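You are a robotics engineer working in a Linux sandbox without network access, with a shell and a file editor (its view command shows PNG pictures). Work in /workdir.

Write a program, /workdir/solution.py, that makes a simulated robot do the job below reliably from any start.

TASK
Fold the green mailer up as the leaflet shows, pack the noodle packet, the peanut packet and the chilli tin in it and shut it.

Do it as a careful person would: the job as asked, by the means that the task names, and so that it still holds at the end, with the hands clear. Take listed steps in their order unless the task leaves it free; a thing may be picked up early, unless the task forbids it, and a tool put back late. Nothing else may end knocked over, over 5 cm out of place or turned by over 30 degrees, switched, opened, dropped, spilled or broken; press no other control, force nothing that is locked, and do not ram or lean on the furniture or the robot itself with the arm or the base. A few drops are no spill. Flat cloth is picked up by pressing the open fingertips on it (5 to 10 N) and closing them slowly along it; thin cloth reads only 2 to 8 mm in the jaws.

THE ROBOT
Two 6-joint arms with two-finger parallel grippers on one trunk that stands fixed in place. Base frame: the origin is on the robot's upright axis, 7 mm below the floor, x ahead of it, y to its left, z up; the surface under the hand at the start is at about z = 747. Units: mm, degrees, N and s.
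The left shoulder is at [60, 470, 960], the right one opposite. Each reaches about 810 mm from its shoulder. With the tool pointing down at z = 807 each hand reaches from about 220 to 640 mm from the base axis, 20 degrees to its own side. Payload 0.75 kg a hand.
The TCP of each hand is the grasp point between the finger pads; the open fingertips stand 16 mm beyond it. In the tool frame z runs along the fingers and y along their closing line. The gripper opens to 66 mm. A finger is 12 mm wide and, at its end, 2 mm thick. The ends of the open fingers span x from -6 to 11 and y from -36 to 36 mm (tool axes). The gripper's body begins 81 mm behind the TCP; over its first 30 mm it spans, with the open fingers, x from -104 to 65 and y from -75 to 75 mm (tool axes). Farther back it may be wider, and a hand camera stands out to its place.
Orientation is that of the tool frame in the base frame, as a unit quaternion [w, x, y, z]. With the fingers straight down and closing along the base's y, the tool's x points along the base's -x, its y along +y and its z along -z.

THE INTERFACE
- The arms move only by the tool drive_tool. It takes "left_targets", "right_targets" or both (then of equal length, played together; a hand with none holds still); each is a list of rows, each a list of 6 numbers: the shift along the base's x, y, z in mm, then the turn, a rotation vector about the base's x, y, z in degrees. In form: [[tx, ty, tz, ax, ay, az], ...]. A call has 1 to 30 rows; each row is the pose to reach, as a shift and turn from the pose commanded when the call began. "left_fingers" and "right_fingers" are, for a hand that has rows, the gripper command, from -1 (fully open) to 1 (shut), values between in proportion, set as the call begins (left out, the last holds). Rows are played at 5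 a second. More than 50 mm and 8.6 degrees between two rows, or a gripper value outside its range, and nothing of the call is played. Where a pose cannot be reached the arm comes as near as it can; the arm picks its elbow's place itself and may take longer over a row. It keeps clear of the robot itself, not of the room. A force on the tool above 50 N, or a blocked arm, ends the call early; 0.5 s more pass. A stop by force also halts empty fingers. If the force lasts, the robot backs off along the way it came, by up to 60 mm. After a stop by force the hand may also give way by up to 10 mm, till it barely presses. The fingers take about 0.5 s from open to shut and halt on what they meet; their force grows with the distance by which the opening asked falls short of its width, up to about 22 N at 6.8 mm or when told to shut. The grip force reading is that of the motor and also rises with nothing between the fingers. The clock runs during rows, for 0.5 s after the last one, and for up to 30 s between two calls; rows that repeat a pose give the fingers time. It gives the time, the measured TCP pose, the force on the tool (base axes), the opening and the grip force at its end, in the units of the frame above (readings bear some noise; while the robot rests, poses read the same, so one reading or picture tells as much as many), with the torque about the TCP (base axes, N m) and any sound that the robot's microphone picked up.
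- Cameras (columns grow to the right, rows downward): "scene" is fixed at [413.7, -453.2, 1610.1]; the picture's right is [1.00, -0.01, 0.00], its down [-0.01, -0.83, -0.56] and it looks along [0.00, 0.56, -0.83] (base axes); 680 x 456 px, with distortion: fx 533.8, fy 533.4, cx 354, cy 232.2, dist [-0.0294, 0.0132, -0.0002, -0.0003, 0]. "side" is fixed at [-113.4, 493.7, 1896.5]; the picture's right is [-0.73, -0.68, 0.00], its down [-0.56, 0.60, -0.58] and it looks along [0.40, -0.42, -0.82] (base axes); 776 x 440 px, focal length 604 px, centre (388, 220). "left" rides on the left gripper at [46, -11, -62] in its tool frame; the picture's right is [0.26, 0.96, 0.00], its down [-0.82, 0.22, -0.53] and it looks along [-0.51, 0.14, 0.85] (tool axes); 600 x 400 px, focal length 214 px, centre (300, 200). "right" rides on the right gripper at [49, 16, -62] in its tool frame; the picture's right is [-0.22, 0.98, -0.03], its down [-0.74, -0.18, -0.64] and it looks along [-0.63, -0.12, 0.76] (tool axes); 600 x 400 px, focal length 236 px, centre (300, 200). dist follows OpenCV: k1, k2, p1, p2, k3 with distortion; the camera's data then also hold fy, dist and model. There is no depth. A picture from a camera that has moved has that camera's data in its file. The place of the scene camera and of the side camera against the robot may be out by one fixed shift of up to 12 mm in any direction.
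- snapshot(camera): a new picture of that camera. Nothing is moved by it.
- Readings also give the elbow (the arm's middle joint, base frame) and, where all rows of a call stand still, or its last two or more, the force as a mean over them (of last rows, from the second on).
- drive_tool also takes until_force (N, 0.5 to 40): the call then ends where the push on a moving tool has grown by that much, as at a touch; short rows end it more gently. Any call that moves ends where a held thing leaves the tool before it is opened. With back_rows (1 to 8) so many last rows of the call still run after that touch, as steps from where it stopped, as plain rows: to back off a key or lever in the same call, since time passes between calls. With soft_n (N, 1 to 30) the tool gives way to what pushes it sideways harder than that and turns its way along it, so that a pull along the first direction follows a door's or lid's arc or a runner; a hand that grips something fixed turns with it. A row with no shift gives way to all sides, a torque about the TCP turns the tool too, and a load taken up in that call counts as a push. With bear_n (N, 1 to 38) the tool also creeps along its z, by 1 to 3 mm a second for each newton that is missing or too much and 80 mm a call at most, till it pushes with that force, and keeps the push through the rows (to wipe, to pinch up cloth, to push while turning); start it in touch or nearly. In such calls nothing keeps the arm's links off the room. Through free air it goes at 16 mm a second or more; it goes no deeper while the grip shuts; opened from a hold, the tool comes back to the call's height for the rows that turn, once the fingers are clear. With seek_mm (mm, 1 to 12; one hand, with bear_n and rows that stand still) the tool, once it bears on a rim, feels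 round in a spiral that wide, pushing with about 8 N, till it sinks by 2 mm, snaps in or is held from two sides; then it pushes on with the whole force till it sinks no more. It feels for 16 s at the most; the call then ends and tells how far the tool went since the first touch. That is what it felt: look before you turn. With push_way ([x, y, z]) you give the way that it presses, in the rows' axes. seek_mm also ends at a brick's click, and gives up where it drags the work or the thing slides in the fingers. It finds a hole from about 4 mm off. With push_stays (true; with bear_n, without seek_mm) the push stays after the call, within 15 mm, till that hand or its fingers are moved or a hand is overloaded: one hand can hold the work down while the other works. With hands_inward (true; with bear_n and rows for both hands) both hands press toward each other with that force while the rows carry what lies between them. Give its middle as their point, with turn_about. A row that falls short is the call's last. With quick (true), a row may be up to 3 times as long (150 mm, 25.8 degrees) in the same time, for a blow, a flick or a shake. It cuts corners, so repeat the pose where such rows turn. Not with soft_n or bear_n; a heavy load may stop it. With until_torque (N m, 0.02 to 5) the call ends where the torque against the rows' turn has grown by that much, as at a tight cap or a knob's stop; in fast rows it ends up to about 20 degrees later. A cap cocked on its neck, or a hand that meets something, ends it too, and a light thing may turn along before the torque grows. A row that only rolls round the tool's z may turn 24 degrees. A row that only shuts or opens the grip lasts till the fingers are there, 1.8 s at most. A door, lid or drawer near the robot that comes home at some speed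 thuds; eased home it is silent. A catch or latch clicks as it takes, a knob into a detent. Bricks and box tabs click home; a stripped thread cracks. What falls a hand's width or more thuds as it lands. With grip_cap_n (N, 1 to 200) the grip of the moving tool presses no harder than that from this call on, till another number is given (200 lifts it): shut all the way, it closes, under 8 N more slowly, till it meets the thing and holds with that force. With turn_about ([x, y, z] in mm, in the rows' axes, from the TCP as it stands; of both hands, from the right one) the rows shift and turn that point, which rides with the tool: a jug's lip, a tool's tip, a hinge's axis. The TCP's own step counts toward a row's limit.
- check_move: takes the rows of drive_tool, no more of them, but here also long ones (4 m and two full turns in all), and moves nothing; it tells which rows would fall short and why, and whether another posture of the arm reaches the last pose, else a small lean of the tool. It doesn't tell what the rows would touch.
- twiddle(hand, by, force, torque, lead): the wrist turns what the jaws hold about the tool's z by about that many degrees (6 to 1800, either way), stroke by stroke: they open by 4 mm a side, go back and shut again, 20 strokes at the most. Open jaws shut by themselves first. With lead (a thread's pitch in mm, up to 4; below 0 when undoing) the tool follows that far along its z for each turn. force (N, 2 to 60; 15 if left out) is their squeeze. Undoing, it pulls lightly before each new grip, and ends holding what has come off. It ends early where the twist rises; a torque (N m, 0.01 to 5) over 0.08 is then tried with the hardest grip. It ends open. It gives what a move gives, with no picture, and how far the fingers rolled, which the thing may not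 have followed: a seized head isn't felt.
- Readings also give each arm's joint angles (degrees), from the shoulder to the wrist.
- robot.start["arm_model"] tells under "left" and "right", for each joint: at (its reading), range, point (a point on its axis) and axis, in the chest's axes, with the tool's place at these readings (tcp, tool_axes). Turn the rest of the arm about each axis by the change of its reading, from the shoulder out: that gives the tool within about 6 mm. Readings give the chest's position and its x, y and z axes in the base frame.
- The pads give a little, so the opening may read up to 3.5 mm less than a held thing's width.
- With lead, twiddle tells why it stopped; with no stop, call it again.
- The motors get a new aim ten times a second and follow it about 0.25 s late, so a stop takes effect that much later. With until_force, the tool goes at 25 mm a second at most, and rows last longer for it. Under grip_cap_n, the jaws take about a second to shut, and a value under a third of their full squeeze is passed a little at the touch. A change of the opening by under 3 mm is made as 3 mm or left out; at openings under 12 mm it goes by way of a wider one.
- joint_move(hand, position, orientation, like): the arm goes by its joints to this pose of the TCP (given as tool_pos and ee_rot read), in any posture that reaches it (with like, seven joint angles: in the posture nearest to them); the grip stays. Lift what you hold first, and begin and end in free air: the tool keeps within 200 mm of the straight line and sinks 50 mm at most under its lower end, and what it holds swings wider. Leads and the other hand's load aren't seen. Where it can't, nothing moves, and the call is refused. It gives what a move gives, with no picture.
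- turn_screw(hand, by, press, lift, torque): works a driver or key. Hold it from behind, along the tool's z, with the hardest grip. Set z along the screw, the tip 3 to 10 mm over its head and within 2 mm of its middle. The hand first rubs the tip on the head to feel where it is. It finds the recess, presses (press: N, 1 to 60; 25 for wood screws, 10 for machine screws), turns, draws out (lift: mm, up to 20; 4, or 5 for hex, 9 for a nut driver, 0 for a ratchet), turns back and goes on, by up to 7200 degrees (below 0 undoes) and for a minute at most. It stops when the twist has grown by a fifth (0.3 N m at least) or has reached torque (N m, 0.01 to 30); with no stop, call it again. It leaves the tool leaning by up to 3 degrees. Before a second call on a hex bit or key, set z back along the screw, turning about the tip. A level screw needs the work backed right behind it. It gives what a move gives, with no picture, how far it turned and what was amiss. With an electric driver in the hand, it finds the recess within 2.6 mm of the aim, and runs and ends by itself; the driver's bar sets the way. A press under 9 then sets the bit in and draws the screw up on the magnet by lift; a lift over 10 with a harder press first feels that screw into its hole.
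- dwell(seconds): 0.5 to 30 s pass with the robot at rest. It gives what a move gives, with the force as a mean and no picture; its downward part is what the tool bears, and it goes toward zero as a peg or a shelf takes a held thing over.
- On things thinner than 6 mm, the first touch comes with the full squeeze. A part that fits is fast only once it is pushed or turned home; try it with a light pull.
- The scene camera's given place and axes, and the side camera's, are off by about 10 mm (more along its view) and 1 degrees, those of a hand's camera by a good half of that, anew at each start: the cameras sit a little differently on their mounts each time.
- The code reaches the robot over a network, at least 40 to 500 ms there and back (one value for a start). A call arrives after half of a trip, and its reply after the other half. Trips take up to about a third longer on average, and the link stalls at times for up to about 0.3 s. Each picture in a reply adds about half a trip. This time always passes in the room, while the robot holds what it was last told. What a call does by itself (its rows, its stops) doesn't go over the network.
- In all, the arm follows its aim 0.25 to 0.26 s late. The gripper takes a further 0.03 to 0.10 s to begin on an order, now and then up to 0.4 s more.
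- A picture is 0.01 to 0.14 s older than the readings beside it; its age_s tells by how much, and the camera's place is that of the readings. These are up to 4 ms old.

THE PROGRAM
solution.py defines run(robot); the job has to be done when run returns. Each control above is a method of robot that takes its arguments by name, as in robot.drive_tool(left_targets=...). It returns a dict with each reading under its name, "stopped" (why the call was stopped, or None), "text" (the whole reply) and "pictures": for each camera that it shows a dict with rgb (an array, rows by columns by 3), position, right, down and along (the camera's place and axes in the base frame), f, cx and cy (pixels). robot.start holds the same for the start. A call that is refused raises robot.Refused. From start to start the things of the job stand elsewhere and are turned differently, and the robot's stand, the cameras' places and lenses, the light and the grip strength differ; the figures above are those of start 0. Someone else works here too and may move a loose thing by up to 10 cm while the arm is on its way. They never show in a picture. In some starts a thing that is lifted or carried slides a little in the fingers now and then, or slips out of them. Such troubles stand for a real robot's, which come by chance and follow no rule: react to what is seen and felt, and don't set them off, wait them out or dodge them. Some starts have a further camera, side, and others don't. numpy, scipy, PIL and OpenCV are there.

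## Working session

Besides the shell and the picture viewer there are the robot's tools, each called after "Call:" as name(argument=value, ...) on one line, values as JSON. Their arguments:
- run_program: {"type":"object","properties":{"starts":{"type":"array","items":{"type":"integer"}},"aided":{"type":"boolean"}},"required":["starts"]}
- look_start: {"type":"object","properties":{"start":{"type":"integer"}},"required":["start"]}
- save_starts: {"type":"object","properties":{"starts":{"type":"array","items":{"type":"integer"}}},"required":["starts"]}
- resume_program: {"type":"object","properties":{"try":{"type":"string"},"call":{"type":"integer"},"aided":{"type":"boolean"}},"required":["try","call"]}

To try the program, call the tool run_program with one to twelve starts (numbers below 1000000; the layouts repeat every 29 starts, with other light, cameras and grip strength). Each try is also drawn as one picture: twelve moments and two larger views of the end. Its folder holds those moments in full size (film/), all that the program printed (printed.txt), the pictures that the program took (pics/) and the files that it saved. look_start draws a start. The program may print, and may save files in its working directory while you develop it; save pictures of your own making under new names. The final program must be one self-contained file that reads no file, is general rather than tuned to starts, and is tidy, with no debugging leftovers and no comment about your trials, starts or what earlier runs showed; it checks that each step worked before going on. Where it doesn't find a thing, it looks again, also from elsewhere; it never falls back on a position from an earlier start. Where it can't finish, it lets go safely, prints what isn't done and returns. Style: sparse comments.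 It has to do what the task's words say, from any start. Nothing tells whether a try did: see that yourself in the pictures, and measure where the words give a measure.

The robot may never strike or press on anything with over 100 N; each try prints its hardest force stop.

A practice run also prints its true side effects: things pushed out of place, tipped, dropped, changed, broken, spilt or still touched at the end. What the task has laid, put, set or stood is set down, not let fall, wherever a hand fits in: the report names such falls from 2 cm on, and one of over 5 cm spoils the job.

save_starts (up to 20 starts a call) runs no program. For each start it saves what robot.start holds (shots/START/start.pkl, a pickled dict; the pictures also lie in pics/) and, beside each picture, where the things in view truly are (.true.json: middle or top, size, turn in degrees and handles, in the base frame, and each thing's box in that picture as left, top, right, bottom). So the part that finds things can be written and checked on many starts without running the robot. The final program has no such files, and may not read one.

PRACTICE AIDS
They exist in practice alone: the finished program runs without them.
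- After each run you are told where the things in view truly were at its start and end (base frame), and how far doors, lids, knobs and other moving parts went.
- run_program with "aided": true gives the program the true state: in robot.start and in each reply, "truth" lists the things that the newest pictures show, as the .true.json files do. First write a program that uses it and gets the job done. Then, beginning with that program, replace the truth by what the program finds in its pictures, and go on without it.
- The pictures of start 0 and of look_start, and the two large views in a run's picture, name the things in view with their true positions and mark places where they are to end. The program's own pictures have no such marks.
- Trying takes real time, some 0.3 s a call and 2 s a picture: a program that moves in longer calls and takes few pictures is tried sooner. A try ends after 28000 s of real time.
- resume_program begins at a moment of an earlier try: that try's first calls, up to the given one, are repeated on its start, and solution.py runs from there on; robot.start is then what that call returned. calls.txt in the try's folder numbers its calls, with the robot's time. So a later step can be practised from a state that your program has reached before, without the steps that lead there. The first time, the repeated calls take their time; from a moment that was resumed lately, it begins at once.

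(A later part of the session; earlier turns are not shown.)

```bash
cd /workdir && cat src/6_job.py | head -420
```

```text
# ---------------------------------------------------------------- the job

ROOM = 14


def apart(a, b):
    return norm((a - b) * [1, 1, 0, 2.5])


def placed(points, places):
    return points @ rot(Z, -places[..., 3]) + places[..., None, :3]


def sketches(tasks):
    """For each hand and its moves: the hand, a few poses and the jaws' opening."""
    return [(side, key_poses(moves), 54 if moves[0].width is None else moves[0].width) for side, moves in tasks]


class Job(Cell):
    """One hand always holds the mailer while the other folds."""

    holder = None
    force = 0
    push = np.zeros(6)
    keep_clear = []

    def act(self, side, move):
        """Plays one move, while a hand that presses the blank down leans against its push."""
        arm, other = self.arms[side], self.arms[OTHER[side]]
        poses, hold = [arm.aim()], other.aim()
        for pose in move.poses:
            pose = self.mailer.to_base(pose)
            poses += between(poses[-1], pose, min(move.step, 12 / max(0.1, unit(poses[-1].p - pose.p)[2])), 7)
        paths = {side: arm.follow(poses[1:])}
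        if self.holder == other.side and other.width > 25:
            shares = [(-0.5 * pose.push[:3] * [1, 1, 0], pose.p - hold.p) for pose in poses[1:]]
            paths[other.side] = [(other.q_aim, self.push + np.r_[f, np.cross(lever, f) * Z]) for f, lever in shares]
        self.play(paths, {} if move.width is None else {side: move.width}, move.cap)
        if arm.width < move.least:
            raise Stuck("the fingers lost their hold")
        if norm(arm.pose().p - poses[-1].p) > 25:
            raise Stuck(f"the {side} hand was held off its way")

    def give_way(self, side, points, sizes=0):
        """Parks an idle arm that is near the points."""
        middles, radii = self.arms[side].balls(self.arms[side].q)
        if self.holder != side and (np.min(norm(points[..., None, :] - middles) - radii, -1) - sizes).min() < 12:
            self.park(side)

    def approach(self, side, moves):
        """Goes to where the moves begin, with the wrist in the posture that suits them all."""
        arm = self.arms[side]
        q, room = arm.ease(*self.mailer.to_base(key_poses(moves))[:2])
        q = q[np.argmax(np.minimum(room, 15) - norm(q[:, 0] - arm.q) / 100)]
        self.give_way(OTHER[side], *arm.balls(q))
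        self.travel(side, q[0])

    def perform(self, side, moves, later=()):
        self.approach(side, [*moves, *later])
        if not self.holder or not self.arms[self.holder].push.any():
            self.renew_hold()
            self.look()
        self.play_all(side, moves)

    def renew_hold(self):
        if self.holder:
            self.bear(self.holder, self.force)

    def grip(self, side):
        """Where a hand is on the mailer, turned as it was told to."""
        return self.mailer.from_base(Pose(self.arms[side].pose().p, self.arms[side].aim().R))

    def shift(self, side, ways, width=None, down=0):
        """Moves a hand from where it is, without turning it."""
        p, R, _ = self.grip(side)
        self.act(side, Move([touch(p + way, R, 0, -k * Z) for way, k in zip(ways, np.resize(down, len(ways)))], width))

    def bear(self, side, force):
        self.shift(side, np.zeros((4, 3)), down=np.linspace(-self.arms[side].push[2], force, 5)[1:])

    def let_go(self, side):
        self.bear(side, 0)
        if self.arms[side].pinches():
            self.act(side, release(side, self.grip(side)))
        else:
            self.shift(side, [25 * Z])
        if self.holder == side:
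            self.holder = None

    def hold(self, side, moves, force):
        """Takes hold of the mailer, and only then frees the other hand."""
        def miss():
            return norm((self.grip(side).p - moves[-1].poses[-1].p) * [1, 1, 2])

        if moves and (self.holder != side or miss() > 10):
            if self.holder == side:
                self.let_go(side)
            self.perform(side, moves)
        elif self.holder == side and self.force == force:
            return
        self.bear(side, force)
        if self.holder == OTHER[side]:
            self.let_go(self.holder)
        self.holder, self.force, self.push = side, force, self.arms[side].push
        self.look()
        if moves and miss() > 14:
            raise Stuck(f"the {side} hand has no good hold")

    def strain(self, places, side, keys, width):
        """By place of the mailer, how much a hand lacks of room to its limits, to things and to the table's edge."""
        arm = self.arms[side]
        q, room = arm.ease(placed(keys.p, places), rot(Z, places[..., 3:]) @ keys.R)
        middles, radii = arm.balls(q[0], width)
        distances = [block.distance(middles) for block in self.blocks.values()]
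        distances.append(PLATFORM.distance(arm.balls(q[0] - arm.offset, width)[0]))  # as the robot itself reckons
        gaps = [room.max(0)] + [(distance - radii).min((-1, -2)) for distance in distances]
        over = np.where(middles[..., 2] < self.mailer["z"] + 10, self.overhang(middles), 0).max((-1, -2))
        return np.sum(np.clip([*(ROOM - np.array(gaps)), over], 0, None) ** 4, 0)

    def card_gap(self, places):
        edges = placed(self.mailer.local().cloud()[-len(EDGE_POINT) // 2::2], places)
        blocks = [*self.blocks.values(), self.blocks["board"]._replace(half=self.blocks["board"].half + 25 * Z)]
        gaps = [block.distance(edges) for block in blocks] + [norm(edges[..., :2] - p) - 65 for p in self.keep_clear]
        return np.min(gaps, (0, -1))

    def hardship(self, places, tasks):
        over = self.overhang(placed(PANELS["base"].outline, places)).max(-1)
        own = np.sum(np.clip([over, 2 * (9 - self.card_gap(places))], 0, None) ** 4, 0)
        return np.sqrt(own + sum(self.strain(places, *task) for task in tasks)) / 10

    def least_hardship(self, tasks):
        return self.hardship(self.best_place(tasks), tasks)

    def best_place(self, tasks, later=()):
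        """The place for the mailer that leaves the hands most room."""
        now = self.mailer.state[:4]

        def cost(places):
            total = self.hardship(places, tasks) + apart(places, now) / 150
            if self.pinched():
                p, R, _ = self.grip(self.holder)
                way, keys = np.linspace(now, places, 5)[1:], Pose(np.array([p, p - 45 * R[:, 2]]), np.array([R, R]))
                total += np.sqrt(self.strain(way, self.holder, keys, 9)).max(0) / 25
                total += 3 * (min(5, self.card_gap(now)) - self.card_gap(np.linspace(now, places, 8)[1:-1]).min(0)).clip(0)
            return total + sum(np.minimum(self.strain(places, *task) ** 0.25, 30) for task in later) / 6

        return breed(cost, now, [80, 80, 0, 30], self.rng)

    def pushes(self):
        """Ways of a fingertip against the free edges that lie on the table, and where they take the mailer."""
        local = self.mailer.local()
        (R, t), card = local.frames(), local.cloud()
        points, tree = turned(R[EDGE_PANEL], EDGE_POINT) + t[EDGE_PANEL], cKDTree(card * [1, 1, 0.3])
        free = (points[:, 2] < 1) & (tree.query(points + 16 * EDGE_OUT)[0] > 14)
        for along in (-16, 16):
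            free &= tree.query(points + along * EDGE_ALONG - 3 * EDGE_OUT)[0] < 6.5
        points, inward = points[free][::2], -EDGE_OUT[free][::2]
        middle = card.mean(0) * [1, 1, 0]
        spin = np.cross(points - middle, inward) / np.mean(norm(card[card[:, 2] < 1] - middle) ** 2)
        pace = 4 / norm(inward + np.cross(spin, points - middle))[:, None]
        places = [np.tile(self.mailer.state[:4], (len(points), 1))]
        for _ in range(30):
            shift = turned(rot(Z, places[-1][:, 3]), inward - np.cross(spin, middle))
            places.append(places[-1] + np.c_[shift, np.degrees(spin[:, 2])] * pace)
        return points, inward, np.stack(places, 1)

    def nudge(self, place):
        """Pushes the mailer toward a place with the shut fingertips; False if no push brings it nearer."""
        points, inward, places = self.pushes()
        gaps = self.card_gap(places)
        cost = apart(places, place) + 3 * np.maximum.accumulate((np.minimum(gaps[:, :1], 6) - gaps).clip(0), 1)
        gauges = {side: self.gauge(side) for side in SIGN}
        for i, k in zip(*np.unravel_index(np.argsort(cost, None), cost.shape)):
            if cost[i, k] > cost[i, 0] * 0.95 - 1:
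                return False
            stage, gap, up = np.array([(0, 15, 70), (0, 15, 0), *[(n, 4, 0) for n in (*range(0, k, 4), k, k)],
                                       (k, 15, 3), (k, 15, 70)]).T
            turns = rot(Z, places[i, stage, 3])
            way = turned(turns, points[i] - np.outer(gap, inward[i]) + np.outer(up, Z)) + places[i, stage, :3]
            for side in sorted(SIGN, key=lambda s: -SIGN[s] * (points[i, 1] - 60)):
                outward = atan2(*(way[0] - self.arms[side].chain.shoulder)[1::-1]) - self.mailer["yaw"]
                R = np.array([turns @ ori(outward, *angles) for angles in product((0, -20, 20, 36, -36), (0, 90, -90))])
                q, room = self.arms[side].ease(way, R)
                for wrist, n in np.argwhere(room > 6):
                    if self.arms[side].digs(q[wrist, n, 1], turns[0] @ inward[i]):
                        continue
                    gap = gauges[side](q[wrist, n], 0)[1]
                    if gap[..., 3:].min() > 4 and gap[:3, :, 2].min() > 10 and self.overhang(way).max() < 0:
                        if gap[..., 1].min() < 100 or self.arms[OTHER[side]].pose().p[2] < place[2] + 150:
                            self.park(OTHER[side])
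                        self.travel(side, q[wrist, n, 0])
                        forces = (1.5 * turns @ inward[i] - 3.5 * Z) * (up == 0)[:, None]
                        poses = [self.mailer.from_base(touch(*pose, 0, f)) for *pose, f in zip(way, R[n], forces)]
                        self.act(side, Move(poses[:1] * 3 + poses, 0, step=18))
                        self.mailer.state[:4] = places[i, k]
                        return True

    def carry(self, place, sides):
        """Slides the mailer to a place by the wall that a hand pinches; the other hand may ride along."""
        now = self.mailer.state[:4]
        way = np.array([now, *np.linspace(now, place, int(apart(place, now) / 14) + 2)])
        if len(sides) == 1:
            self.give_way(OTHER[self.holder], placed(self.mailer.local().cloud(), way))
        grips = {side: touch(*self.grip(side)[:2], 0, -Z) for side in sides}
        self.play({side: self.arms[side].follow([Mailer(k).to_base(grip) for k in way]) for side, grip in grips.items()})
        self.mailer.state[:4] = place
        self.renew_hold()

    def pinched(self):
        return self.holder and self.arms[self.holder].pinches()

    def handle(self):
        """How the right hand can pinch the mailer as it is now, if at all."""
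        mailer = self.mailer
        if mailer["right top"] > 70:
            return mailer["lid"] < 20 and pinch_wall("right")
        if mailer["back"] > 8:
            return mailer["back"] > 34 and pinch_lid(mailer["back"])
        return mailer["right wing"] > 14 and pinch_wing(mailer["right wing"])

    def make_room(self, *tasks, later=(), both=False):
        """Moves the mailer to where the hands can do the tasks, and if possible the later ones too."""
        tasks, later, now, handle = sketches(tasks), sketches(later), self.mailer.state[:4], self.handle()
        if self.hardship(now, tasks) < 4:
            return
        if not self.pinched() and handle and self.strain(now, "right", key_poses(handle), 44) < 12 ** 4:
            if self.hardship(now, tasks) < self.least_hardship(tasks) + 3:
                return
            self.hold("right", handle, 1)
        place = self.best_place(tasks, later)
        for count in range(12):
            if self.hardship(now, tasks) < self.hardship(place, tasks) + 3 + count or apart(now, place) < 5:
                return
            if self.pinched():
                self.carry(place, SIGN if both else [self.holder])
            else:
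                if self.holder:
                    self.let_go(self.holder)
                if not self.nudge(place):
                    return
            self.look()

    def back_off(self, side):
        """Frees a hand after a mishap, and renews the other's hold."""
        with suppress(Stuck):
            self.shift(side, [-45 * self.grip(side).R[:, 2] + 10 * Z], 66)
        if self.holder == side:
            self.holder = None
        with suppress(Stuck):
            self.renew_hold()

    def clear_hands(self):
        for side in sorted(SIGN, key=lambda s: s == self.holder):
            with suppress(Stuck):
                if self.arms[side].pose().p[2] < self.mailer["z"] + 150:
                    self.let_go(side)
            with suppress(Stuck):
                self.park(side)

    def review(self, side, *creases):
        """Looks at the creases with one hand drawn back or, if that is not enough, with both out of the way."""
        try:
            self.step_back(side)
            self.look(*creases)
        except Stuck:
            self.clear_hands()
            self.step_back(OTHER[side])
            self.look(*creases)

    def crease(self, fold, later=()):
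        """Repeats a fold till its crease stays folded."""
        name, side, moves, grip, expected, least = fold
        for _ in range(4):
            try:
                pinch = grip[-1].width == 0
                force = 22 if grip is HOLD_EARS else 17 if pinch else 27
                if pinch and self.holder != OTHER[side]:
                    self.make_room((OTHER[side], grip))
                    self.hold(OTHER[side], grip, force)
                self.make_room(*fold.tasks(self.mailer), later=later)
                self.hold(OTHER[side], grip, force)
                self.perform(side, moves(self.mailer))
                self.mailer[name] = expected
                self.mailer["lid"] *= name != "tuck"
            except Stuck as mishap:
                print(f"folding the {name}: {mishap}")
                self.back_off(side)
            self.review(side, name)
            if self.mailer[name] >= least:
                return
        raise Stuck(f"the {name} does not stay folded")

    def creases(self, folds, ahead=()):
        for i, fold in enumerate(folds):
            mailer, later = Mailer(self.mailer.state), []
            for before, coming in zip([*folds, *ahead][i:i + 3], [*folds, *ahead][i + 1:]):
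                mailer[before.name] = before.expected
                later += coming.tasks(mailer)
            self.crease(fold, later)

    def play_all(self, side, moves):
        for move in moves:
            self.act(side, move)

    def scoop(self, side, later):
        """Gets a finger under a flat side while the holding hand tips the mailer."""
        beside, under = under_side(side)
        self.perform(side, [beside], later)
        tipped = tip_up(self.holder, self.grip(self.holder))
        self.act(self.holder, Move(tipped))
        try:
            self.act(side, under)
        finally:
            self.act(self.holder, Move(tipped[::-1]))
            self.renew_hold()
        self.mailer[side + " outer"] = 28
        self.look(side + " outer")
        if self.mailer[side + " outer"] < 12:
            raise Stuck("the side does not lie on the finger")

    def roll_side(self, side):
        """Rolls a side wall over the ears and pinches it shut."""
        mailer, other = self.mailer, OTHER[side]
        bent = mailer[side + " top"] + mailer[side + " inner"] > 50
        lift = raise_bent_side(side) if bent else under_side(side) + raise_side(side)
        finish = finish_roll(side) + seat_tabs(side)
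        if self.holder == other and side == "left" and self.grip(other).p[0] < 5.5:
            self.let_go(other)
        if side == "left" or self.holder != other:
            self.hold(other, *((HOLD_EARS, 22) if side == "left" else (pinch_wall(other), 12)))
        tipping = (other, [Move(tip_up(other, self.grip(other)), 9)])
        ahead = finish
        if self.least_hardship(sketches([(side, lift + finish), tipping])) > 10:
            # The mailer can come nearer to this arm only once the side is off the table.
            ahead = [Move([Pose(pose.p + 90 * SIGN[side] * V, pose.R) for pose in move.poses]) for move in finish]
        self.make_room((side, lift + ahead), tipping)
        if bent:
            self.perform(side, lift, ahead)
        else:
            self.scoop(side, lift + ahead)
            self.play_all(side, raise_side(side))
        mailer.fold(side, {"outer": 90, "top": 67, "inner": 12, "back ear": 90, "front ear": 90})
        self.make_room((side, finish), (other, [Move([self.grip(other)], 9)]), both=True)
        self.play_all(side, finish_roll(side))
        for _ in range(3):
            if self.arms[side].width > 12:
                self.play_all(side, squeeze_side(side))
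        if self.arms[side].width > 12:
            raise Stuck("the wall does not close")
        mailer.fold(side, {"top": 81, "inner": 99})
        mailer["back"] = mailer["front"] = 86 if side == "left" else 89

    def seat(self, side):
        for move in seat_tabs(side):
            if self.clicks < 2:
                self.act(side, move)
        self.bear(side, 0)
        self.shift(side, [0 * Z] * 2, 26)
        self.look()
        if self.clicks < 2:
            self.play_all(side, press_top(side))
        if self.clicks < 2:
            raise Stuck("the tabs did not click")
        self.play_all(side, regrip(side))

    def lock(self, side):
        self.clicks = 0
        for _ in range(4):
            try:
                self.roll_side(side)
                self.seat(side)
                self.hold(side, None, 12)
            except Stuck as mishap:
                print(f"locking the {side} side: {mishap}")
                self.back_off(side)
            if self.clicks >= 2:
                return
            self.mailer.fold(side, {part: 0.61 * max(0, self.mailer[f"{side} {part}"] - 15) for part in ("outer", "top", "inner")})
            self.clear_hands()
            self.review(side, side + " outer", side + " top", side + " inner")
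        raise Stuck(f"the {side} side does not lock")

    def best_grasp(self, good, block):
        """The grasp with room for arm and fingers that leans most nearly as the hand will in the mailer."""
        arm, gauge, berth = self.arms["left"], self.gauge("left"), BERTHS[good.name]
        ease, last = np.array([9, 20, 7, 9, 2.5]), arm.postures(*self.mailer.to_base(berth)[:2])

        def grasp(turn, lean, tilt, along, across):
            frame = block.R @ rot(Z, turn)
            offset = np.stack([along, across, np.abs(tilt) / 6 - 2], -1)
            return Pose(block.middle + turned(frame, offset), frame @ rot(X, tilt) @ ori(0, lean, 0))

        def cost(x):
            p, R, _ = pose = grasp(*x.T)
            q, room = arm.ease(np.stack([p, p + 75 * Z, poised(pose)], 1), np.stack([R] * 3, 1))
            lack = np.c_[10 - room.max(0), 6 - gauge(q[0], 2 * block.half[1] + 14)[1][..., 1:].min((1, 2))]
            off = np.c_[((x[:, 0] + 90) % 180 - 90) * (good is not TIN), x[:, 1:] - level[1:]]
            swing = norm(q[room.argmax(0), range(len(x)), :1] - last).min(1)
            return norm(lack.clip(0) / 2.5) ** 2 + norm(off / ease) ** 2 + swing / 150

        level = np.array([0, -np.degrees(np.arcsin(berth.R[2, 0])), 0, 0, 0])
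        spread = np.r_[60, ease[1:]] if good is TIN else ease
        found = np.array([breed(cost, level + [turn, 0, 0, 0, 0], spread, self.rng) for turn in (0, 180)])
        return grasp(*found[cost(found).argmin()])

    def fetch(self, good):
        """Takes a good, after a last look from just above it, and sets it down in the mailer."""
        arm, planned = self.arms["left"], self.blocks.pop(good.name)
        grasp, width = self.best_grasp(good, planned), 2 * planned.half[1]
        self.approach("left", pick_up(self.mailer.from_base(grasp), width))
        self.spot(self.view("left"), good, planned.middle, norm(planned.half) + 16, 0.42)
        seen = self.blocks.pop(good.name, None)
        if not seen or norm(seen.middle - planned.middle) > 14 or abs(seen.R[:, 0] @ planned.R[:, 1]) > sin(9):
            raise Stuck("it is no longer where it was")
        grasp = Pose(grasp.p + seen.middle - planned.middle, grasp.R)
        self.play_all("left", pick_up(self.mailer.from_base(grasp), width))
        held, arm.carried = arm.width, np.array([(TIP[0] + k * (planned.half[0] - 20), 0, TIP[2], 26) for k in (-1, 1)])
        try:
            self.perform("left", set_down(BERTHS[good.name], held))
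        except Stuck:
```

```bash
cd /workdir && sed -n '420,500p' src/6_job.py; cat src/2_model.py; ls src dev tools; cat tools/build.py; cat tools/ed.py
```

```text
        except Stuck:
            if abs(arm.width - held) < 4:
                put_back = set_down(self.mailer.from_base(grasp), held)
                self.approach("left", put_back)
                self.play_all("left", put_back)
            raise
        finally:
            arm.carried = arm.carried[:0]

    def stow(self, goods):
        """Gets the first of the goods into the mailer, also after it was moved or has slipped."""
        good = goods[0]
        for attempt in range(6):
            self.shift("left", [0 * Z], 66)
            self.seek([good], goods)
            self.look()
            if attempt and self.mailer.holds(self.blocks[good.name].middle):
                return self.blocks.pop(good.name)
            try:
                return self.fetch(good)
            except Stuck as mishap:
                print(f"packing the {good.name}: {mishap}")
                self.shift("left", [0 * Z, 0 * Z, 60 * Z], max(self.arms["left"].width + 10, 30))
        raise Stuck(f"the {good.name} does not get into the mailer")

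    def pack(self):
        self.keep_clear = [self.blocks[good.name].middle[:2] for good in GOODS]
        self.make_room(*[("left", set_down(berth)) for berth in BERTHS.values()], ("right", FLAPS[0].grip))
        self.keep_clear = []
        self.let_go("right")
        self.park("right")
        for k in range(len(GOODS)):
            self.stow(GOODS[k:])

    def tucked_in(self):
        return self.mailer.local().holds(on_tuck(self.mailer["lid"], self.mailer["tuck"], [-6, 0, 45])[0])

    def shut(self):
        mailer = self.mailer
        for _ in range(4):
            if not self.tucked_in() and (mailer["lid"] > 13 or mailer["tuck"] < 40):
                self.crease(FLAPS[1]._replace(grip=HOLD_RIM))
            try:
                self.make_room(("right", shut_lid(0, 59)), ("left", HOLD_RIM))
                self.hold("left", HOLD_RIM, 12)
                self.perform("right", press_lid() if self.tucked_in() else shut_lid(mailer["lid"], mailer["tuck"]))
                mailer["lid"] = mailer["tuck"] = 90
            except Stuck as mishap:
                print(f"shutting the lid: {mishap}")
                self.back_off("right")
            self.review("right", "lid", "tuck")
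            if mailer["lid"] > 84:
                return
        raise Stuck("the lid does not stay shut")

    def steps(self):
        return [("finding the things", self.calibrate),
                ("raising the back wall", lambda: self.creases(WALLS[:3], WALLS[3:] + EARS)),
                ("raising the front wall", lambda: self.creases(WALLS[3:], EARS)),
                ("folding the ears in", lambda: self.creases(EARS)),
                ("locking the left side", lambda: self.lock("left")),
                ("locking the right side", lambda: self.lock("right")),
                ("packing the goods", self.pack),
                ("folding the lid's flaps", lambda: self.creases(FLAPS)),
                ("shutting the lid", self.shut)]


def run(robot):
    job = Job(robot)
    steps = job.steps()
    try:
        while steps:
            steps[0][1]()
            steps.pop(0)
    except Stuck as reason:
        print(f"Stopped: {reason}. Not done: {', '.join(name for name, _ in steps)}.")
    if job.mailer:
        job.clear_hands()
# ---------------------------------------------------------------- the mailer and the room

CARD = 3.2
HALF_U, HALF_V, WALL, LID = 56.5, 93.3, 63.0, 109.2
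PLATFORM_X, PLATFORM_Z = 183, 839
LEAFLET_LEAN = 28
TABLE, BOARD, THICK, CLUTTER = 741, 8.5, 17.5, 30
Panel = namedtuple("Panel", "parent pivot way outline")


def dieline():
    """Each panel with a point on its crease, the way it lies from there and its outline on the flat blank."""
    def across(half):
        return half + [(u, -v) for u, v in half[::-1]]

    panels = {
        "base": (None, 0, U, across([(-56.5, 93.3), (56.5, 93.3)])),
        "front": ("base", 56.5, -U, across([(-56.5, 90.5), (-119.4, 90.5), (-119.4, 11), (-111.6, 8), (-108.6, 2)])),
        "back": ("base", 56.5, U, across([(56.5, 90.5), (119.5, 90.5)])),
        "lid": ("back", 119.5, U, across([(119.5, 83), (229.7, 83)])),
        "tuck": ("lid", 228.7, U, across([(228.7, 77.4), (266, 77.4), (276.5, 74.2), (283, 67.7), (286.3, 58)])),
    }
    ear = [(59.5, 90), (58, 138), (61, 142.1), (101.3, 142.4), (115.9, 117), (117.4, 90)]
    wing = [(122, 82), (124, 93), (132.2, 106.8), (146.6, 121.3), (168.3, 136.1), (203.8, 136.1), (223, 82)]
    for side, s in SIGN.items():
        for name, parent, crease, outline in (
                ("outer", "base", 93.3, [(-58, 93.3), (-58, 157), (58, 157), (58, 93.3)]),
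                ("top", side + " outer", 156.3, [(-53.6, 156.3), (-53.6, 163.2), (53.6, 163.2), (53.6, 156.3)]),
                ("inner", side + " top", 163.2, [(-53.6, 163.2), (-50.7, 224.6), (50.7, 224.6), (53.6, 163.2)]),
                ("front ear", "front", 90, [(-u, v) for u, v in ear]),
                ("back ear", "back", 90, ear),
                ("wing", "lid", 82, wing)):
            panels[f"{side} {name}"] = (parent, crease, s * V, [(u, s * v) for u, v in outline])
    return {name: Panel(parent, crease * way, way, np.c_[outline, np.zeros(len(outline))])
            for name, (parent, crease, way, outline) in panels.items()}


PANELS = dieline()
STATE = ["x", "y", "z", "yaw"] + list(PANELS)[1:]


def lineage(name):
    return [name] + lineage(PANELS[name].parent) if name else STATE[:4]


def edge_samples():
    """Points along the panels' edges: the panel's number, the place, the edge's direction and its outward normal."""
    rows = []
    for i, panel in enumerate(PANELS.values()):
        ends = np.roll(panel.outline, -1, 0)
        up = unit(np.cross(panel.outline, ends).sum(0))
        for a, b in zip(panel.outline, ends):
            n = max(1, int(norm(b - a) / 5))
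            rows += [np.r_[i, a + (b - a) * (k + 0.5) / n, unit(b - a), np.cross(unit(b - a), up)] for k in range(n)]
    rows = np.array(rows)
    return rows[:, 0].astype(int), rows[:, 1:4], rows[:, 4:7], rows[:, 7:]


def face_samples():
    rows = []
    for i, panel in enumerate(PANELS.values()):
        outline = panel.outline[:, :2].astype(np.float32)
        grid = product(*(np.arange(a + 5, b, 10.0) for a, b in zip(outline.min(0), outline.max(0))))
        rows += [(i, u, v, 0) for u, v in grid if cv2.pointPolygonTest(outline, (float(u), float(v)), False) > 0]
    rows = np.array(rows)
    return np.r_[rows[:, 0].astype(int), EDGE_PANEL[::2]], np.r_[rows[:, 1:], EDGE_POINT[::2]]


EDGE_PANEL, EDGE_POINT, EDGE_ALONG, EDGE_OUT = edge_samples()
FACE_PANEL, FACE_POINT = face_samples()
MOVED_BY = np.array([[key in lineage(name) for key in STATE] for name in PANELS])


def twist(axis, point):
    """The motion of one degree about a line."""
    return np.radians(np.concatenate([axis, np.cross(point, axis)], -1))


def slide(way):
    return np.concatenate([0 * way, way], -1)


class Mailer:
    """Where the mailer is and how far each crease is folded."""

    def __init__(self, state):
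        self.state = np.r_[state, np.zeros(len(STATE) - len(state))]

    def __getitem__(self, key):
        return self.state[STATE.index(key)]

    def __setitem__(self, key, value):
        self.state[STATE.index(key)] = value

    def fold(self, side, angles):
        for name, angle in angles.items():
            self[f"{side} {name}"] = angle

    def local(self):
        return Mailer(np.r_[0, 0, 0, 0, self.state[4:]])

    def to_base(self, pose):
        R = rot(Z, self["yaw"])
        return Pose(pose.p @ R.T + self.state[:3], R @ pose.R, np.r_[R @ pose.push[:3], R @ pose.push[3:]])

    def from_base(self, pose):
        R = rot(Z, -self["yaw"])
        return Pose(R @ (pose.p - self.state[:3]), R @ pose.R, np.r_[R @ pose.push[:3], R @ pose.push[3:]])

    def holds(self, points):
        return (np.abs((points - self.state[:3]) @ rot(Z, self["yaw"])) < [HALF_U, HALF_V, WALL]).all(-1)

    def frames(self):
        """For each panel the turn and shift that take the flat blank to the base frame."""
        frames = {"base": (rot(Z, self["yaw"]), self.state[:3])}
        for name, angle in zip(STATE[4:], self.state[4:]):
            parent, pivot, way, _ = PANELS[name]
            R, t = frames[parent]
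            folded = R @ rot((way[1], -way[0], 0), angle)
            frames[name] = (folded, t + (R - folded) @ pivot)
        return [np.array(part) for part in zip(*frames.values())]

    def twists(self):
        """How each entry of the state moves the panels that hang on it."""
        R, t = self.frames()
        pivots, ways = (np.array([panel[k] for panel in PANELS.values()]) for k in (1, 2))
        creases = twist(turned(R, np.cross(ways, Z)), turned(R, pivots) + t)
        return np.vstack([slide(np.eye(3)), twist(Z, self.state[:3]), creases[1:]])

    def cloud(self):
        R, t = self.frames()
        return turned(R[FACE_PANEL], FACE_POINT) + t[FACE_PANEL]


class Block(namedtuple("Block", "middle R half")):
    def distance(self, points):
        out = np.abs((points - self.middle) @ self.R) - self.half
        return norm(np.maximum(out, 0)) + np.minimum(out.max(-1), 0)


PLATFORM = Block(np.array([PLATFORM_X - 300, 0, PLATFORM_Z - 30]), np.eye(3), np.array([300, 700, 30]))
MAST = Block(np.array([-100, 0, 1300]), np.eye(3), np.array([190, 150, 500]))
SPACE = Block(np.array([330, 0, 900]), np.eye(3), np.array([530, 680, 550]))
dev:
__pycache__
exp.py
fold.py
geo.py
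kin.py
lab.py
lib0.py
motion.py
prog.py
shut_ok.py
steps.py
t.py
tail.py
vis.py

src:
1_arms.py
2_model.py
3_sight.py
4_moves.py
5_cell.py
6_job.py

tools:
board.py
build.py
bundle0.py
calib1.py
calib2.py
call.py
dry.py
ed.py
first.py
grip.py
layouts.py
leaf0.py
log.py
lookbench.py
looks.py
map.py
mock.py
montage.py
raw.py
rect.py
sag.py
series.py
spot.py
st.py
stiff.py
stiff2.py
sweep.py
tab.py
tops.py
views.py
zoom.py
import glob,sys
parts=[open(f).read().rstrip('\n') for f in sorted(glob.glob('/workdir/src/[0-9]*.py'))]
code='\n\n\n'.join(parts)+'\n'
open('/workdir/dev/prog.py','w').write(code)
if len(sys.argv)>1:
    tail='' if sys.argv[1]=='final' else '\n\n'+'\n'.join(sys.argv[2:])+'\n'+open('/workdir/dev/tail.py').read()
    open('/workdir/solution.py','w').write(code+tail)
F=dict(A='src/1_arms.py',O='src/2_model.py',S='src/3_sight.py',M='src/4_moves.py',C='src/5_cell.py',J='src/6_job.py',T='dev/tail.py')
def sub(f,a,b,n=1):
    f='/workdir/'+F.get(f,f);s=open(f).read();assert s.count(a)>=1,(f,a);assert n!=1 or s.count(a)==1,('many',a);open(f,'w').write(s.replace(a,b))
def cut(f,a,b,new):
    """replace from a up to (not including) b"""
    f='/workdir/'+F.get(f,f);s=open(f).read();i=s.index(a);k=s.index(b,i+1) if b else len(s);open(f,'w').write(s[:i]+new+s[k:])
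```

```bash
cd /workdir && cat dev/tail.py 2>/dev/null || ls dev; cat tools/log.py; cat tools/dry.py
```

```text
import glob as _glob, pickle as _pickle, time as _time, traceback as _tb, sys as _sys
np.set_printoptions(precision=0, suppress=True, linewidth=200)
_NAMES = {'front wall': 'front', 'back wall': 'back', 'lid': 'lid', 'tuck flap': 'tuck'}
for _a in SIGN:
    for _k, _v in {'outer wall': 'outer', 'wall top': 'top', 'inner wall': 'inner', 'front ear': 'front ear', 'back ear': 'back ear', 'lid wing': 'wing'}.items():
        _NAMES[_a + ' ' + _k] = _a + ' ' + _v
_short = lambda k: k.replace('left ', 'L').replace('right ', 'R').replace('front ear', 'fe').replace('back ear', 'be')
_i = lambda v: ','.join('%.0f' % x for x in np.ravel(v)).replace('-0,', '0,')
_log = open('log.txt', 'w', buffering=1)
_print = print
def print(*a):
    _print(str(a[0])[:150]); _log.write('PRINT ' + str(a[0]) + '\n')
def _pack(o):
    if isinstance(o, Block): return ('Block', tuple(o))
    if isinstance(o, Pose): return ('Pose', tuple(o))
    if isinstance(o, Mailer): return ('Mailer', o.state.copy())
    if isinstance(o, dict): return ('dict', {k: _pack(v) for k, v in o.items()})
    return ('', _pickle.loads(_pickle.dumps(o)))
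def _unpack(t):
    k, v = t
    return Block(*v) if k == 'Block' else Pose(*v) if k == 'Pose' else Mailer(v) if k == 'Mailer' else {a: _unpack(b) for a, b in v.items()} if k == 'dict' else v
class Dev(Job):
    n0 = 0; t = 0; M = None; bias = np.zeros(4)
    def __init__(s, robot):
        s.A = {}; s.shown = {}; s.things = {}; s.saved = []
        super().__init__(robot); s.truth(robot.start)
    def n(s): return s.robot._n - 1 + s.n0
    def truth(s, r):
        s.t = r.get('time_s', s.t)
        for t in r.get('truth') or []:
            if t['name'] == 'green mailer': s.M = np.r_[t['centre'], (t['yaw'] + 270) % 360 - 180, t['tilt']]
            elif t['name'][13:] in _NAMES and 'now' in t: s.A[_NAMES[t['name'][13:]]] = t['now']
            elif 'mailer' not in t['name']: s.things[t['name'][:6]] = np.r_[t['centre'], t.get('yaw', 0), t.get('tilt', 0)]
    def news(s):
        o = ''
        for k, v in [('M', s.M), *s.A.items(), *[t for t in s.things.items() if len(t[0]) < 7 and (s.M is None or norm(t[1][:2] - s.M[:2]) > 60 or len(s.arms['left'].carried))]]:
            if v is not None and np.abs(v - s.shown.get(k, 0)).max() >= 2: s.shown[k] = v; o += f' {_short(k)}={_i(v)}'
        return o
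    def say(s, text):
        _log.write(f'#{s.n()} {s.t:.0f}s {text}{s.news()}\n')
        if s.mailer and text[0] not in '!?':
            with open('spots.pkl', 'ab') as f: _pickle.dump((s.n(), s.dump()), f)
    def peek(s):
        for c in s.cameras: s.view(c)
        s.say('PEEK ' + ' '.join(f'{_short(k)}:{s.A[k]:.0f}' for k in ('front', 'back', 'left top', 'right top') if k in s.A))
    def take(s, r):
        s.truth(r); super().take(r)
        if r.get('heard') or r.get('stopped'): s.say(f"! {r.get('heard') or ''} {r.get('stopped') or ''}")
        odd = [l for l in r['text'].split('\n') if not re.match(r'(left_|right_|time_s|chest|truth|heard|stops so far|\w+ joints allow|$)', l)]
        if odd and not r.get('stopped'): s.say('? ' + ' / '.join(odd)[:400])
        return r
    def snapshot(s, name):
        r = s.robot.snapshot(camera=name); s.truth(r); v = r['pictures'][name]
        if globals().get('KEEP', 1):
            d = dict(r['pictures'][name]); d['rgb'] = cv2.imencode('.png', np.asarray(d['rgb'], np.uint8))[1]
            with open('views.pkl', 'ab') as f:
                _pickle.dump(dict(n=s.n(), name=name, data=d, q={h: a.q for h, a in s.arms.items()}, w={h: a.width for h, a in s.arms.items()}, fix={k: c.fix.copy() for k, c in s.cameras.items()}, cast=s.cameras[name].cast,
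                                  state=s.mailer and s.mailer.state.copy(), M=s.M, A=dict(s.A), things=dict(s.things)), f)
        return v
    def hand(s, h):
        a = s.arms[h]; p = s.mailer.from_base(a.pose()).p; R = rot(Z, -s.mailer['yaw'])
        return f"{h[0]}({_i(p)}) e({_i(p - s.mailer.from_base(a.aim()).p)}) L({_i(R @ a.load())}) w{a.width:.0f}"
    def res(s, k=""):
        s.view("scene"); s.say(f"RES {k} " + " ".join("%.1f" % s.A.get(n, 0) for n in ("front", "back", "left outer", "left top", "left inner")))
    def play(s, *a, **k):
        if _sys.exc_info()[0] is s.robot.Refused: s.n0 -= 1; s.say('! refused')
        return super().play(*a, **k)
    def act(s, side, move):
        try: return super().act(side, move)
        finally: s.say('  ' + s.hand(side))
    def travel(s, side, goal, *a, **k):
        n = s.n(); super().travel(side, goal, *a, **k); s.say(f'  go{s.n() - n} ' + s.hand(side))
    def look(s, *c, **k):
        b = s.mailer.state[:4].copy(); r = super().look(*c, **k); m = s.mailer.state[:4]
        s.say(f"look ({_i(m)}) d({_i(m - b)})" + (f" err({_i(m - s.M[:4] - s.bias)})" if s.M is not None else '') + ''.join(f" {_short(k)}:{s.mailer[k]:.0f}/{s.A.get(k, np.nan):.0f}" for k in c)); return r
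    def crease(s, fold, *a, **k): s.say(f'CREASE {fold.name}'); return super().crease(fold, *a, **k)
    def best_place(s, *a, **k):
        r = super().best_place(*a, **k); r is None or s.say(f'PLACE ({_i(r)})'); return r
    def spot(s, view, good, *a):
        global find_good
        f = find_good; got = []; find_good = lambda *k: got.append(f(*k)) or got[0]
        try: super().spot(view, good, *a)
        finally: find_good = f
        b, score = got[0]; t = s.things.get(good.name[:6])
        s.say(f"spot {good.name[:6]} ({_i(b.middle)}) {score:.2f}" + ('' if t is None else f" err({_i(b.middle - t[:3] - s.bias[:3])},{(atan2(b.R[1, 0], b.R[0, 0]) - t[3] + 90) % 180 - 90:.0f})"))
    def calibrate(s):
        super().calibrate()
        if s.M is not None: s.bias = s.mailer.state[:4] - s.M[:4]
        s.say('CAL bias ' + ' '.join('%.1f' % x for x in s.bias) + ''.join(f"\n   {k} " + ' '.join('%.1f' % x for x in c.fix[0 if c.arm else 6:]) for k, c in s.cameras.items()))
    def dump(s):
        own = {k: _pack(v) for k, v in s.__dict__.items() if k not in ('robot', 'arms', 'cameras', 'saved', 'n0', 'first')}
        return own, {h: {k: _pack(v) for k, v in a.__dict__.items() if k not in ('chain', 'offset')} for h, a in s.arms.items()}, {k: {a: _pack(b) for a, b in c.__dict__.items() if a != 'arm'} for k, c in s.cameras.items()}
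    def load(s, d):
        s.__dict__.update({k: _unpack(v) for k, v in d[0].items()})
        for h, a in s.arms.items(): a.__dict__.update({k: _unpack(v) for k, v in d[1][h].items()})
        for k, c in s.cameras.items():
            c.fix[:] = d[2][k]['fix'][1]; c.__dict__.update({a: _unpack(b) for a, b in d[2][k].items() if a != 'fix'})
        for v in s.first.values(): v.place()
def run(robot):
    t0 = _time.time(); marks = {}; first = 0; resume = globals().get('RESUME')
    if resume:
        start, marks = _pickle.load(open(_glob.glob(f'/workdir/runs/{resume[0]}{"" if "_" in resume[0] else "_*"}/marks.pkl')[0], 'rb'))
        now, robot.start, first = robot.start, start, resume[1]
    job = Dev(robot)
    if resume:
        if len(resume) > 2:
            with open(_glob.glob(f'/workdir/runs/{resume[0]}{"" if "_" in resume[0] else "_*"}/spots.pkl')[0], 'rb') as f:
                while f.peek(1):
                    spot = _pickle.load(f)
                    if spot[0] == resume[2]: marks[first] = spot
        job.load(marks[first][1]); job.n0 = marks[first][0] - job.n()
        if not isinstance(job.table, tuple): job.table = (np.array([-900, 900]), np.full(2, job.table[:, 0].min() - 5))
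        if 'push' not in job.__dict__ and job.holder: job.push = job.arms[job.holder].push
        marks = {k: v for k, v in marks.items() if k <= first}
    try:
        for i, (name, step) in list(enumerate(job.steps()))[first:globals().get('LAST', 99) + 1]:
            marks[i] = job.n(), job.dump(); _pickle.dump((robot.start, marks), open('marks.pkl', 'wb'))
            job.say(f'STEP {i} {name}'); globals().get('TRY', lambda j: step())(job)
            if 'TRY' in globals(): break
        marks[i + 1] = job.n(), job.dump(); _pickle.dump((robot.start, marks), open('marks.pkl', 'wb'))
    except Stuck as e: print(f'STUCK step {i}: {e}')
    except Exception: _log.write(_tb.format_exc()); _print(_tb.format_exc()[-500:])
    if 'LAST' not in globals() and 'TRY' not in globals():
        try: job.clear_hands()
        except Exception: _log.write(_tb.format_exc())
    print(f"marks {' '.join(f'{k}:{v[0]}' for k, v in marks.items())} sim {job.t:.0f} real {_time.time() - t0:.0f}")
"""tools/log.py RUN [from] [to] [level]: level 0 = headings, prints and crease looks; 1 = + lines with truth news; 2 = all"""
import sys,glob,re
a=sys.argv[1:]+[None]*3
for d in sorted(glob.glob(f'/workdir/runs/{a[0]}' + ('' if '_' in a[0] else '_*'))):
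    lo,hi,lv=int(a[1] or 0),int(a[2] or 9999),int(a[3] or 0);n=0;out=[]
    for l in open(d+'/log.txt'):
        m=re.match(r'#(\d+) \d+s +(.*)',l)
        if m:n=int(m[1]);l=m[2]
        l=l.strip()
        if not lo<=n<=hi:continue
        e=re.search(r'err\((.*?)\)',l);bad=e and max(abs(float(x)) for x in e[1].split(','))>2
        if lv==0:
            if l.startswith('look'):
                k=re.findall(r'\S+:\S+/\S+',l)
                if k or bad:out.append(f"#{n} "+' '.join(k+[e[0]]*bool(bad)))
            elif l.startswith(('PRINT','!','RES')) or not m and not l.startswith(('scene','side','left','right')):out.append(f'#{n} '+l[:130])
        elif lv==2 or '=' in l or bad or l[0].isupper() or l[0]=='!' or ':' in l or not m:
            out.append(f'{n} '+re.sub(r' (d|err)\(-?[01],-?[01],-?[01],-?[01]\)','',l)[:170])
    print(d.split('/')[-1],(' | ' if lv==0 else '\n').join(out))
"""kinematic dry run of the whole job on saved starts"""
import os;os.environ['OMP_NUM_THREADS']=os.environ['OPENBLAS_NUM_THREADS']='1'
import sys,pickle,time,traceback;sys.path[:0]=['/workdir/tools','/workdir/dev']
import prog
from prog import *
np.set_printoptions(precision=0,suppress=True,linewidth=200)
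class Mock:
    class Refused(Exception):pass
    def __init__(s,st):s.start=st
def why(s,tasks,lim=9):
    o=[]
    for i,(h,mv) in enumerate(tasks):
        a=s.arms[h];q,room=a.ease(*s.mailer.to_base(key_poses(mv))[:2]);q=q[room.argmax()];m,r=a.balls(q,mv[0].width)
        if room.max()<lim:
            L=np.minimum(q-a.chain.low,a.chain.high-q).min(0);o.append(f"{i}:{'j%d'%L.argmin() if L.min()<=room.max()+6 else 'far'}{room.max():.0f}")
        for k,b in s.blocks.items():
            g=(b.distance(m)-r).min()
            if g<lim:o.append(f'{i}:{k[:4]}{g:.0f}')
    for k in('leaflet','board'):
        g=s.blocks[k].distance(s.mailer.cloud()).min()
        if g<lim:o.append(f'card:{k[:4]}{g:.0f}')
    return ' '.join(o)
class Dry(Job):
    t=0;hops=0
    def swing(s,side,q,push=np.zeros(6)):
        a=s.arms[side];s.t+=1.2+np.abs(q-a.q).max()/100;s.hops+=1;a.q=q;a.rest()
    def play(s,paths,widths=None,cap=None):
        s.t+=len(s.rows(paths))*.2+.8;s.clicks+=2
        for h,p in paths.items():
            a=s.arms[h];a.q_aim,a.q_cmd,a.lead,a.push=a.commands(p)[-1];a.q=a.q_aim
        for h,w in (widths or {}).items():s.arms[h].width=58 if cap and cap<5 else 42 if cap==5 else max(w,9*(h=='right' or s.mailer.from_base(s.arms[h].pose()).p[2]<60))
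    def look(s,*k):s.looks=getattr(s,'looks',0)+1;return []
    def calibrate(s):
        s.first_sight(list(s.first.values()));s.park('left');s.park('right')
        s.seek(GOODS,GOODS);s.survey()
    def nudge(s,place):
        b=s.mailer.state[:4].copy();r=super().nudge(place);m=s.mailer.state
        s.k+=1 if r else .1;m[:4]+=s.rng.normal(size=4)*[1,1,0,.4]*(1.5+.08*apart(m[:4],b))*r;return r
    def carry(s,place,h):s.k+=10*len(h);super().carry(place,h)
    def make_room(s,*t,**k):
        b=s.mailer.state[:4].copy();s.k=0;super().make_room(*t,**k);m=s.mailer.state;w=why(s,t,5)
        s.out.append((f"{s.k:g}>{m[0]:.0f},{m[1]:.0f},{m[3]:.0f}" if (b!=m[:4]).any() or s.k else '-')+(f'({w})' if w else ''))
    def view(s,name):return None
    def spot(s,view,good,*a):
        t=s.tr[{'c':'tin','p':'peanut','n':'noodle'}[good.name[0]]];s.blocks[good.name]=Block(np.r_[t['centre'][:2],s.mailer['z']+BOARD+THICK/2-1.6],rot(Z,t['yaw']*(good is not TIN)),np.r_[t['size'][:2],THICK]/2)
    def best_grasp(s,good,b):
        g=super().best_grasp(good,b);a=s.arms['left'];q,room=a.ease(np.array([g.p,g.p+75*Z]),np.array([g.R]*2));gap=s.gauge('left')(q[0],2*b.half[1]+14)[1].min((0,1))[1:]
        s.out.append(f"[{good.name[0]} l{np.degrees(np.arcsin(BERTHS[good.name].R[2,0])-np.arcsin(g.R[2,0])):.0f} t{np.degrees(g.R[2,1]):.0f}"+(f" r{room.max():.0f}" if room.max()<6 else '')+(f" {(['arm','card']+list(s.blocks))[gap.argmin()][:4]}{gap.min():.0f}" if gap.min()<2 else '')+']');return g
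def one(n):
    j=Dry(Mock(pickle.load(open(f'/workdir/shots/{n}/start.pkl','rb'))));j.tr=pickle.load(open('/workdir/shots/goods.pkl','rb'))[n][3];j.out=[];t0=time.time();prog.print=lambda *a:j.out.append('<'+str(a[0])[:70]+'>')
    try:
        for name,f in j.steps()[:int(os.environ.get("UPTO",99))]:f();j.out.append('/')
    except Stuck as e:j.out.append(f'STUCK {name}: {e}')
    return f"{n} "+' '.join(j.out)+f" | {j.t:.0f}s {j.hops}h cpu{time.time()-t0:.0f}"
if __name__=='__main__':
    from multiprocessing import Pool
    N=[int(a) for a in sys.argv[1:]] or range(29)
    for r in Pool(2).imap(one,N):print(re.sub(r'\[. l-?\d t-?\d\] |(?<= )- ','',r)[:600],flush=True)
```

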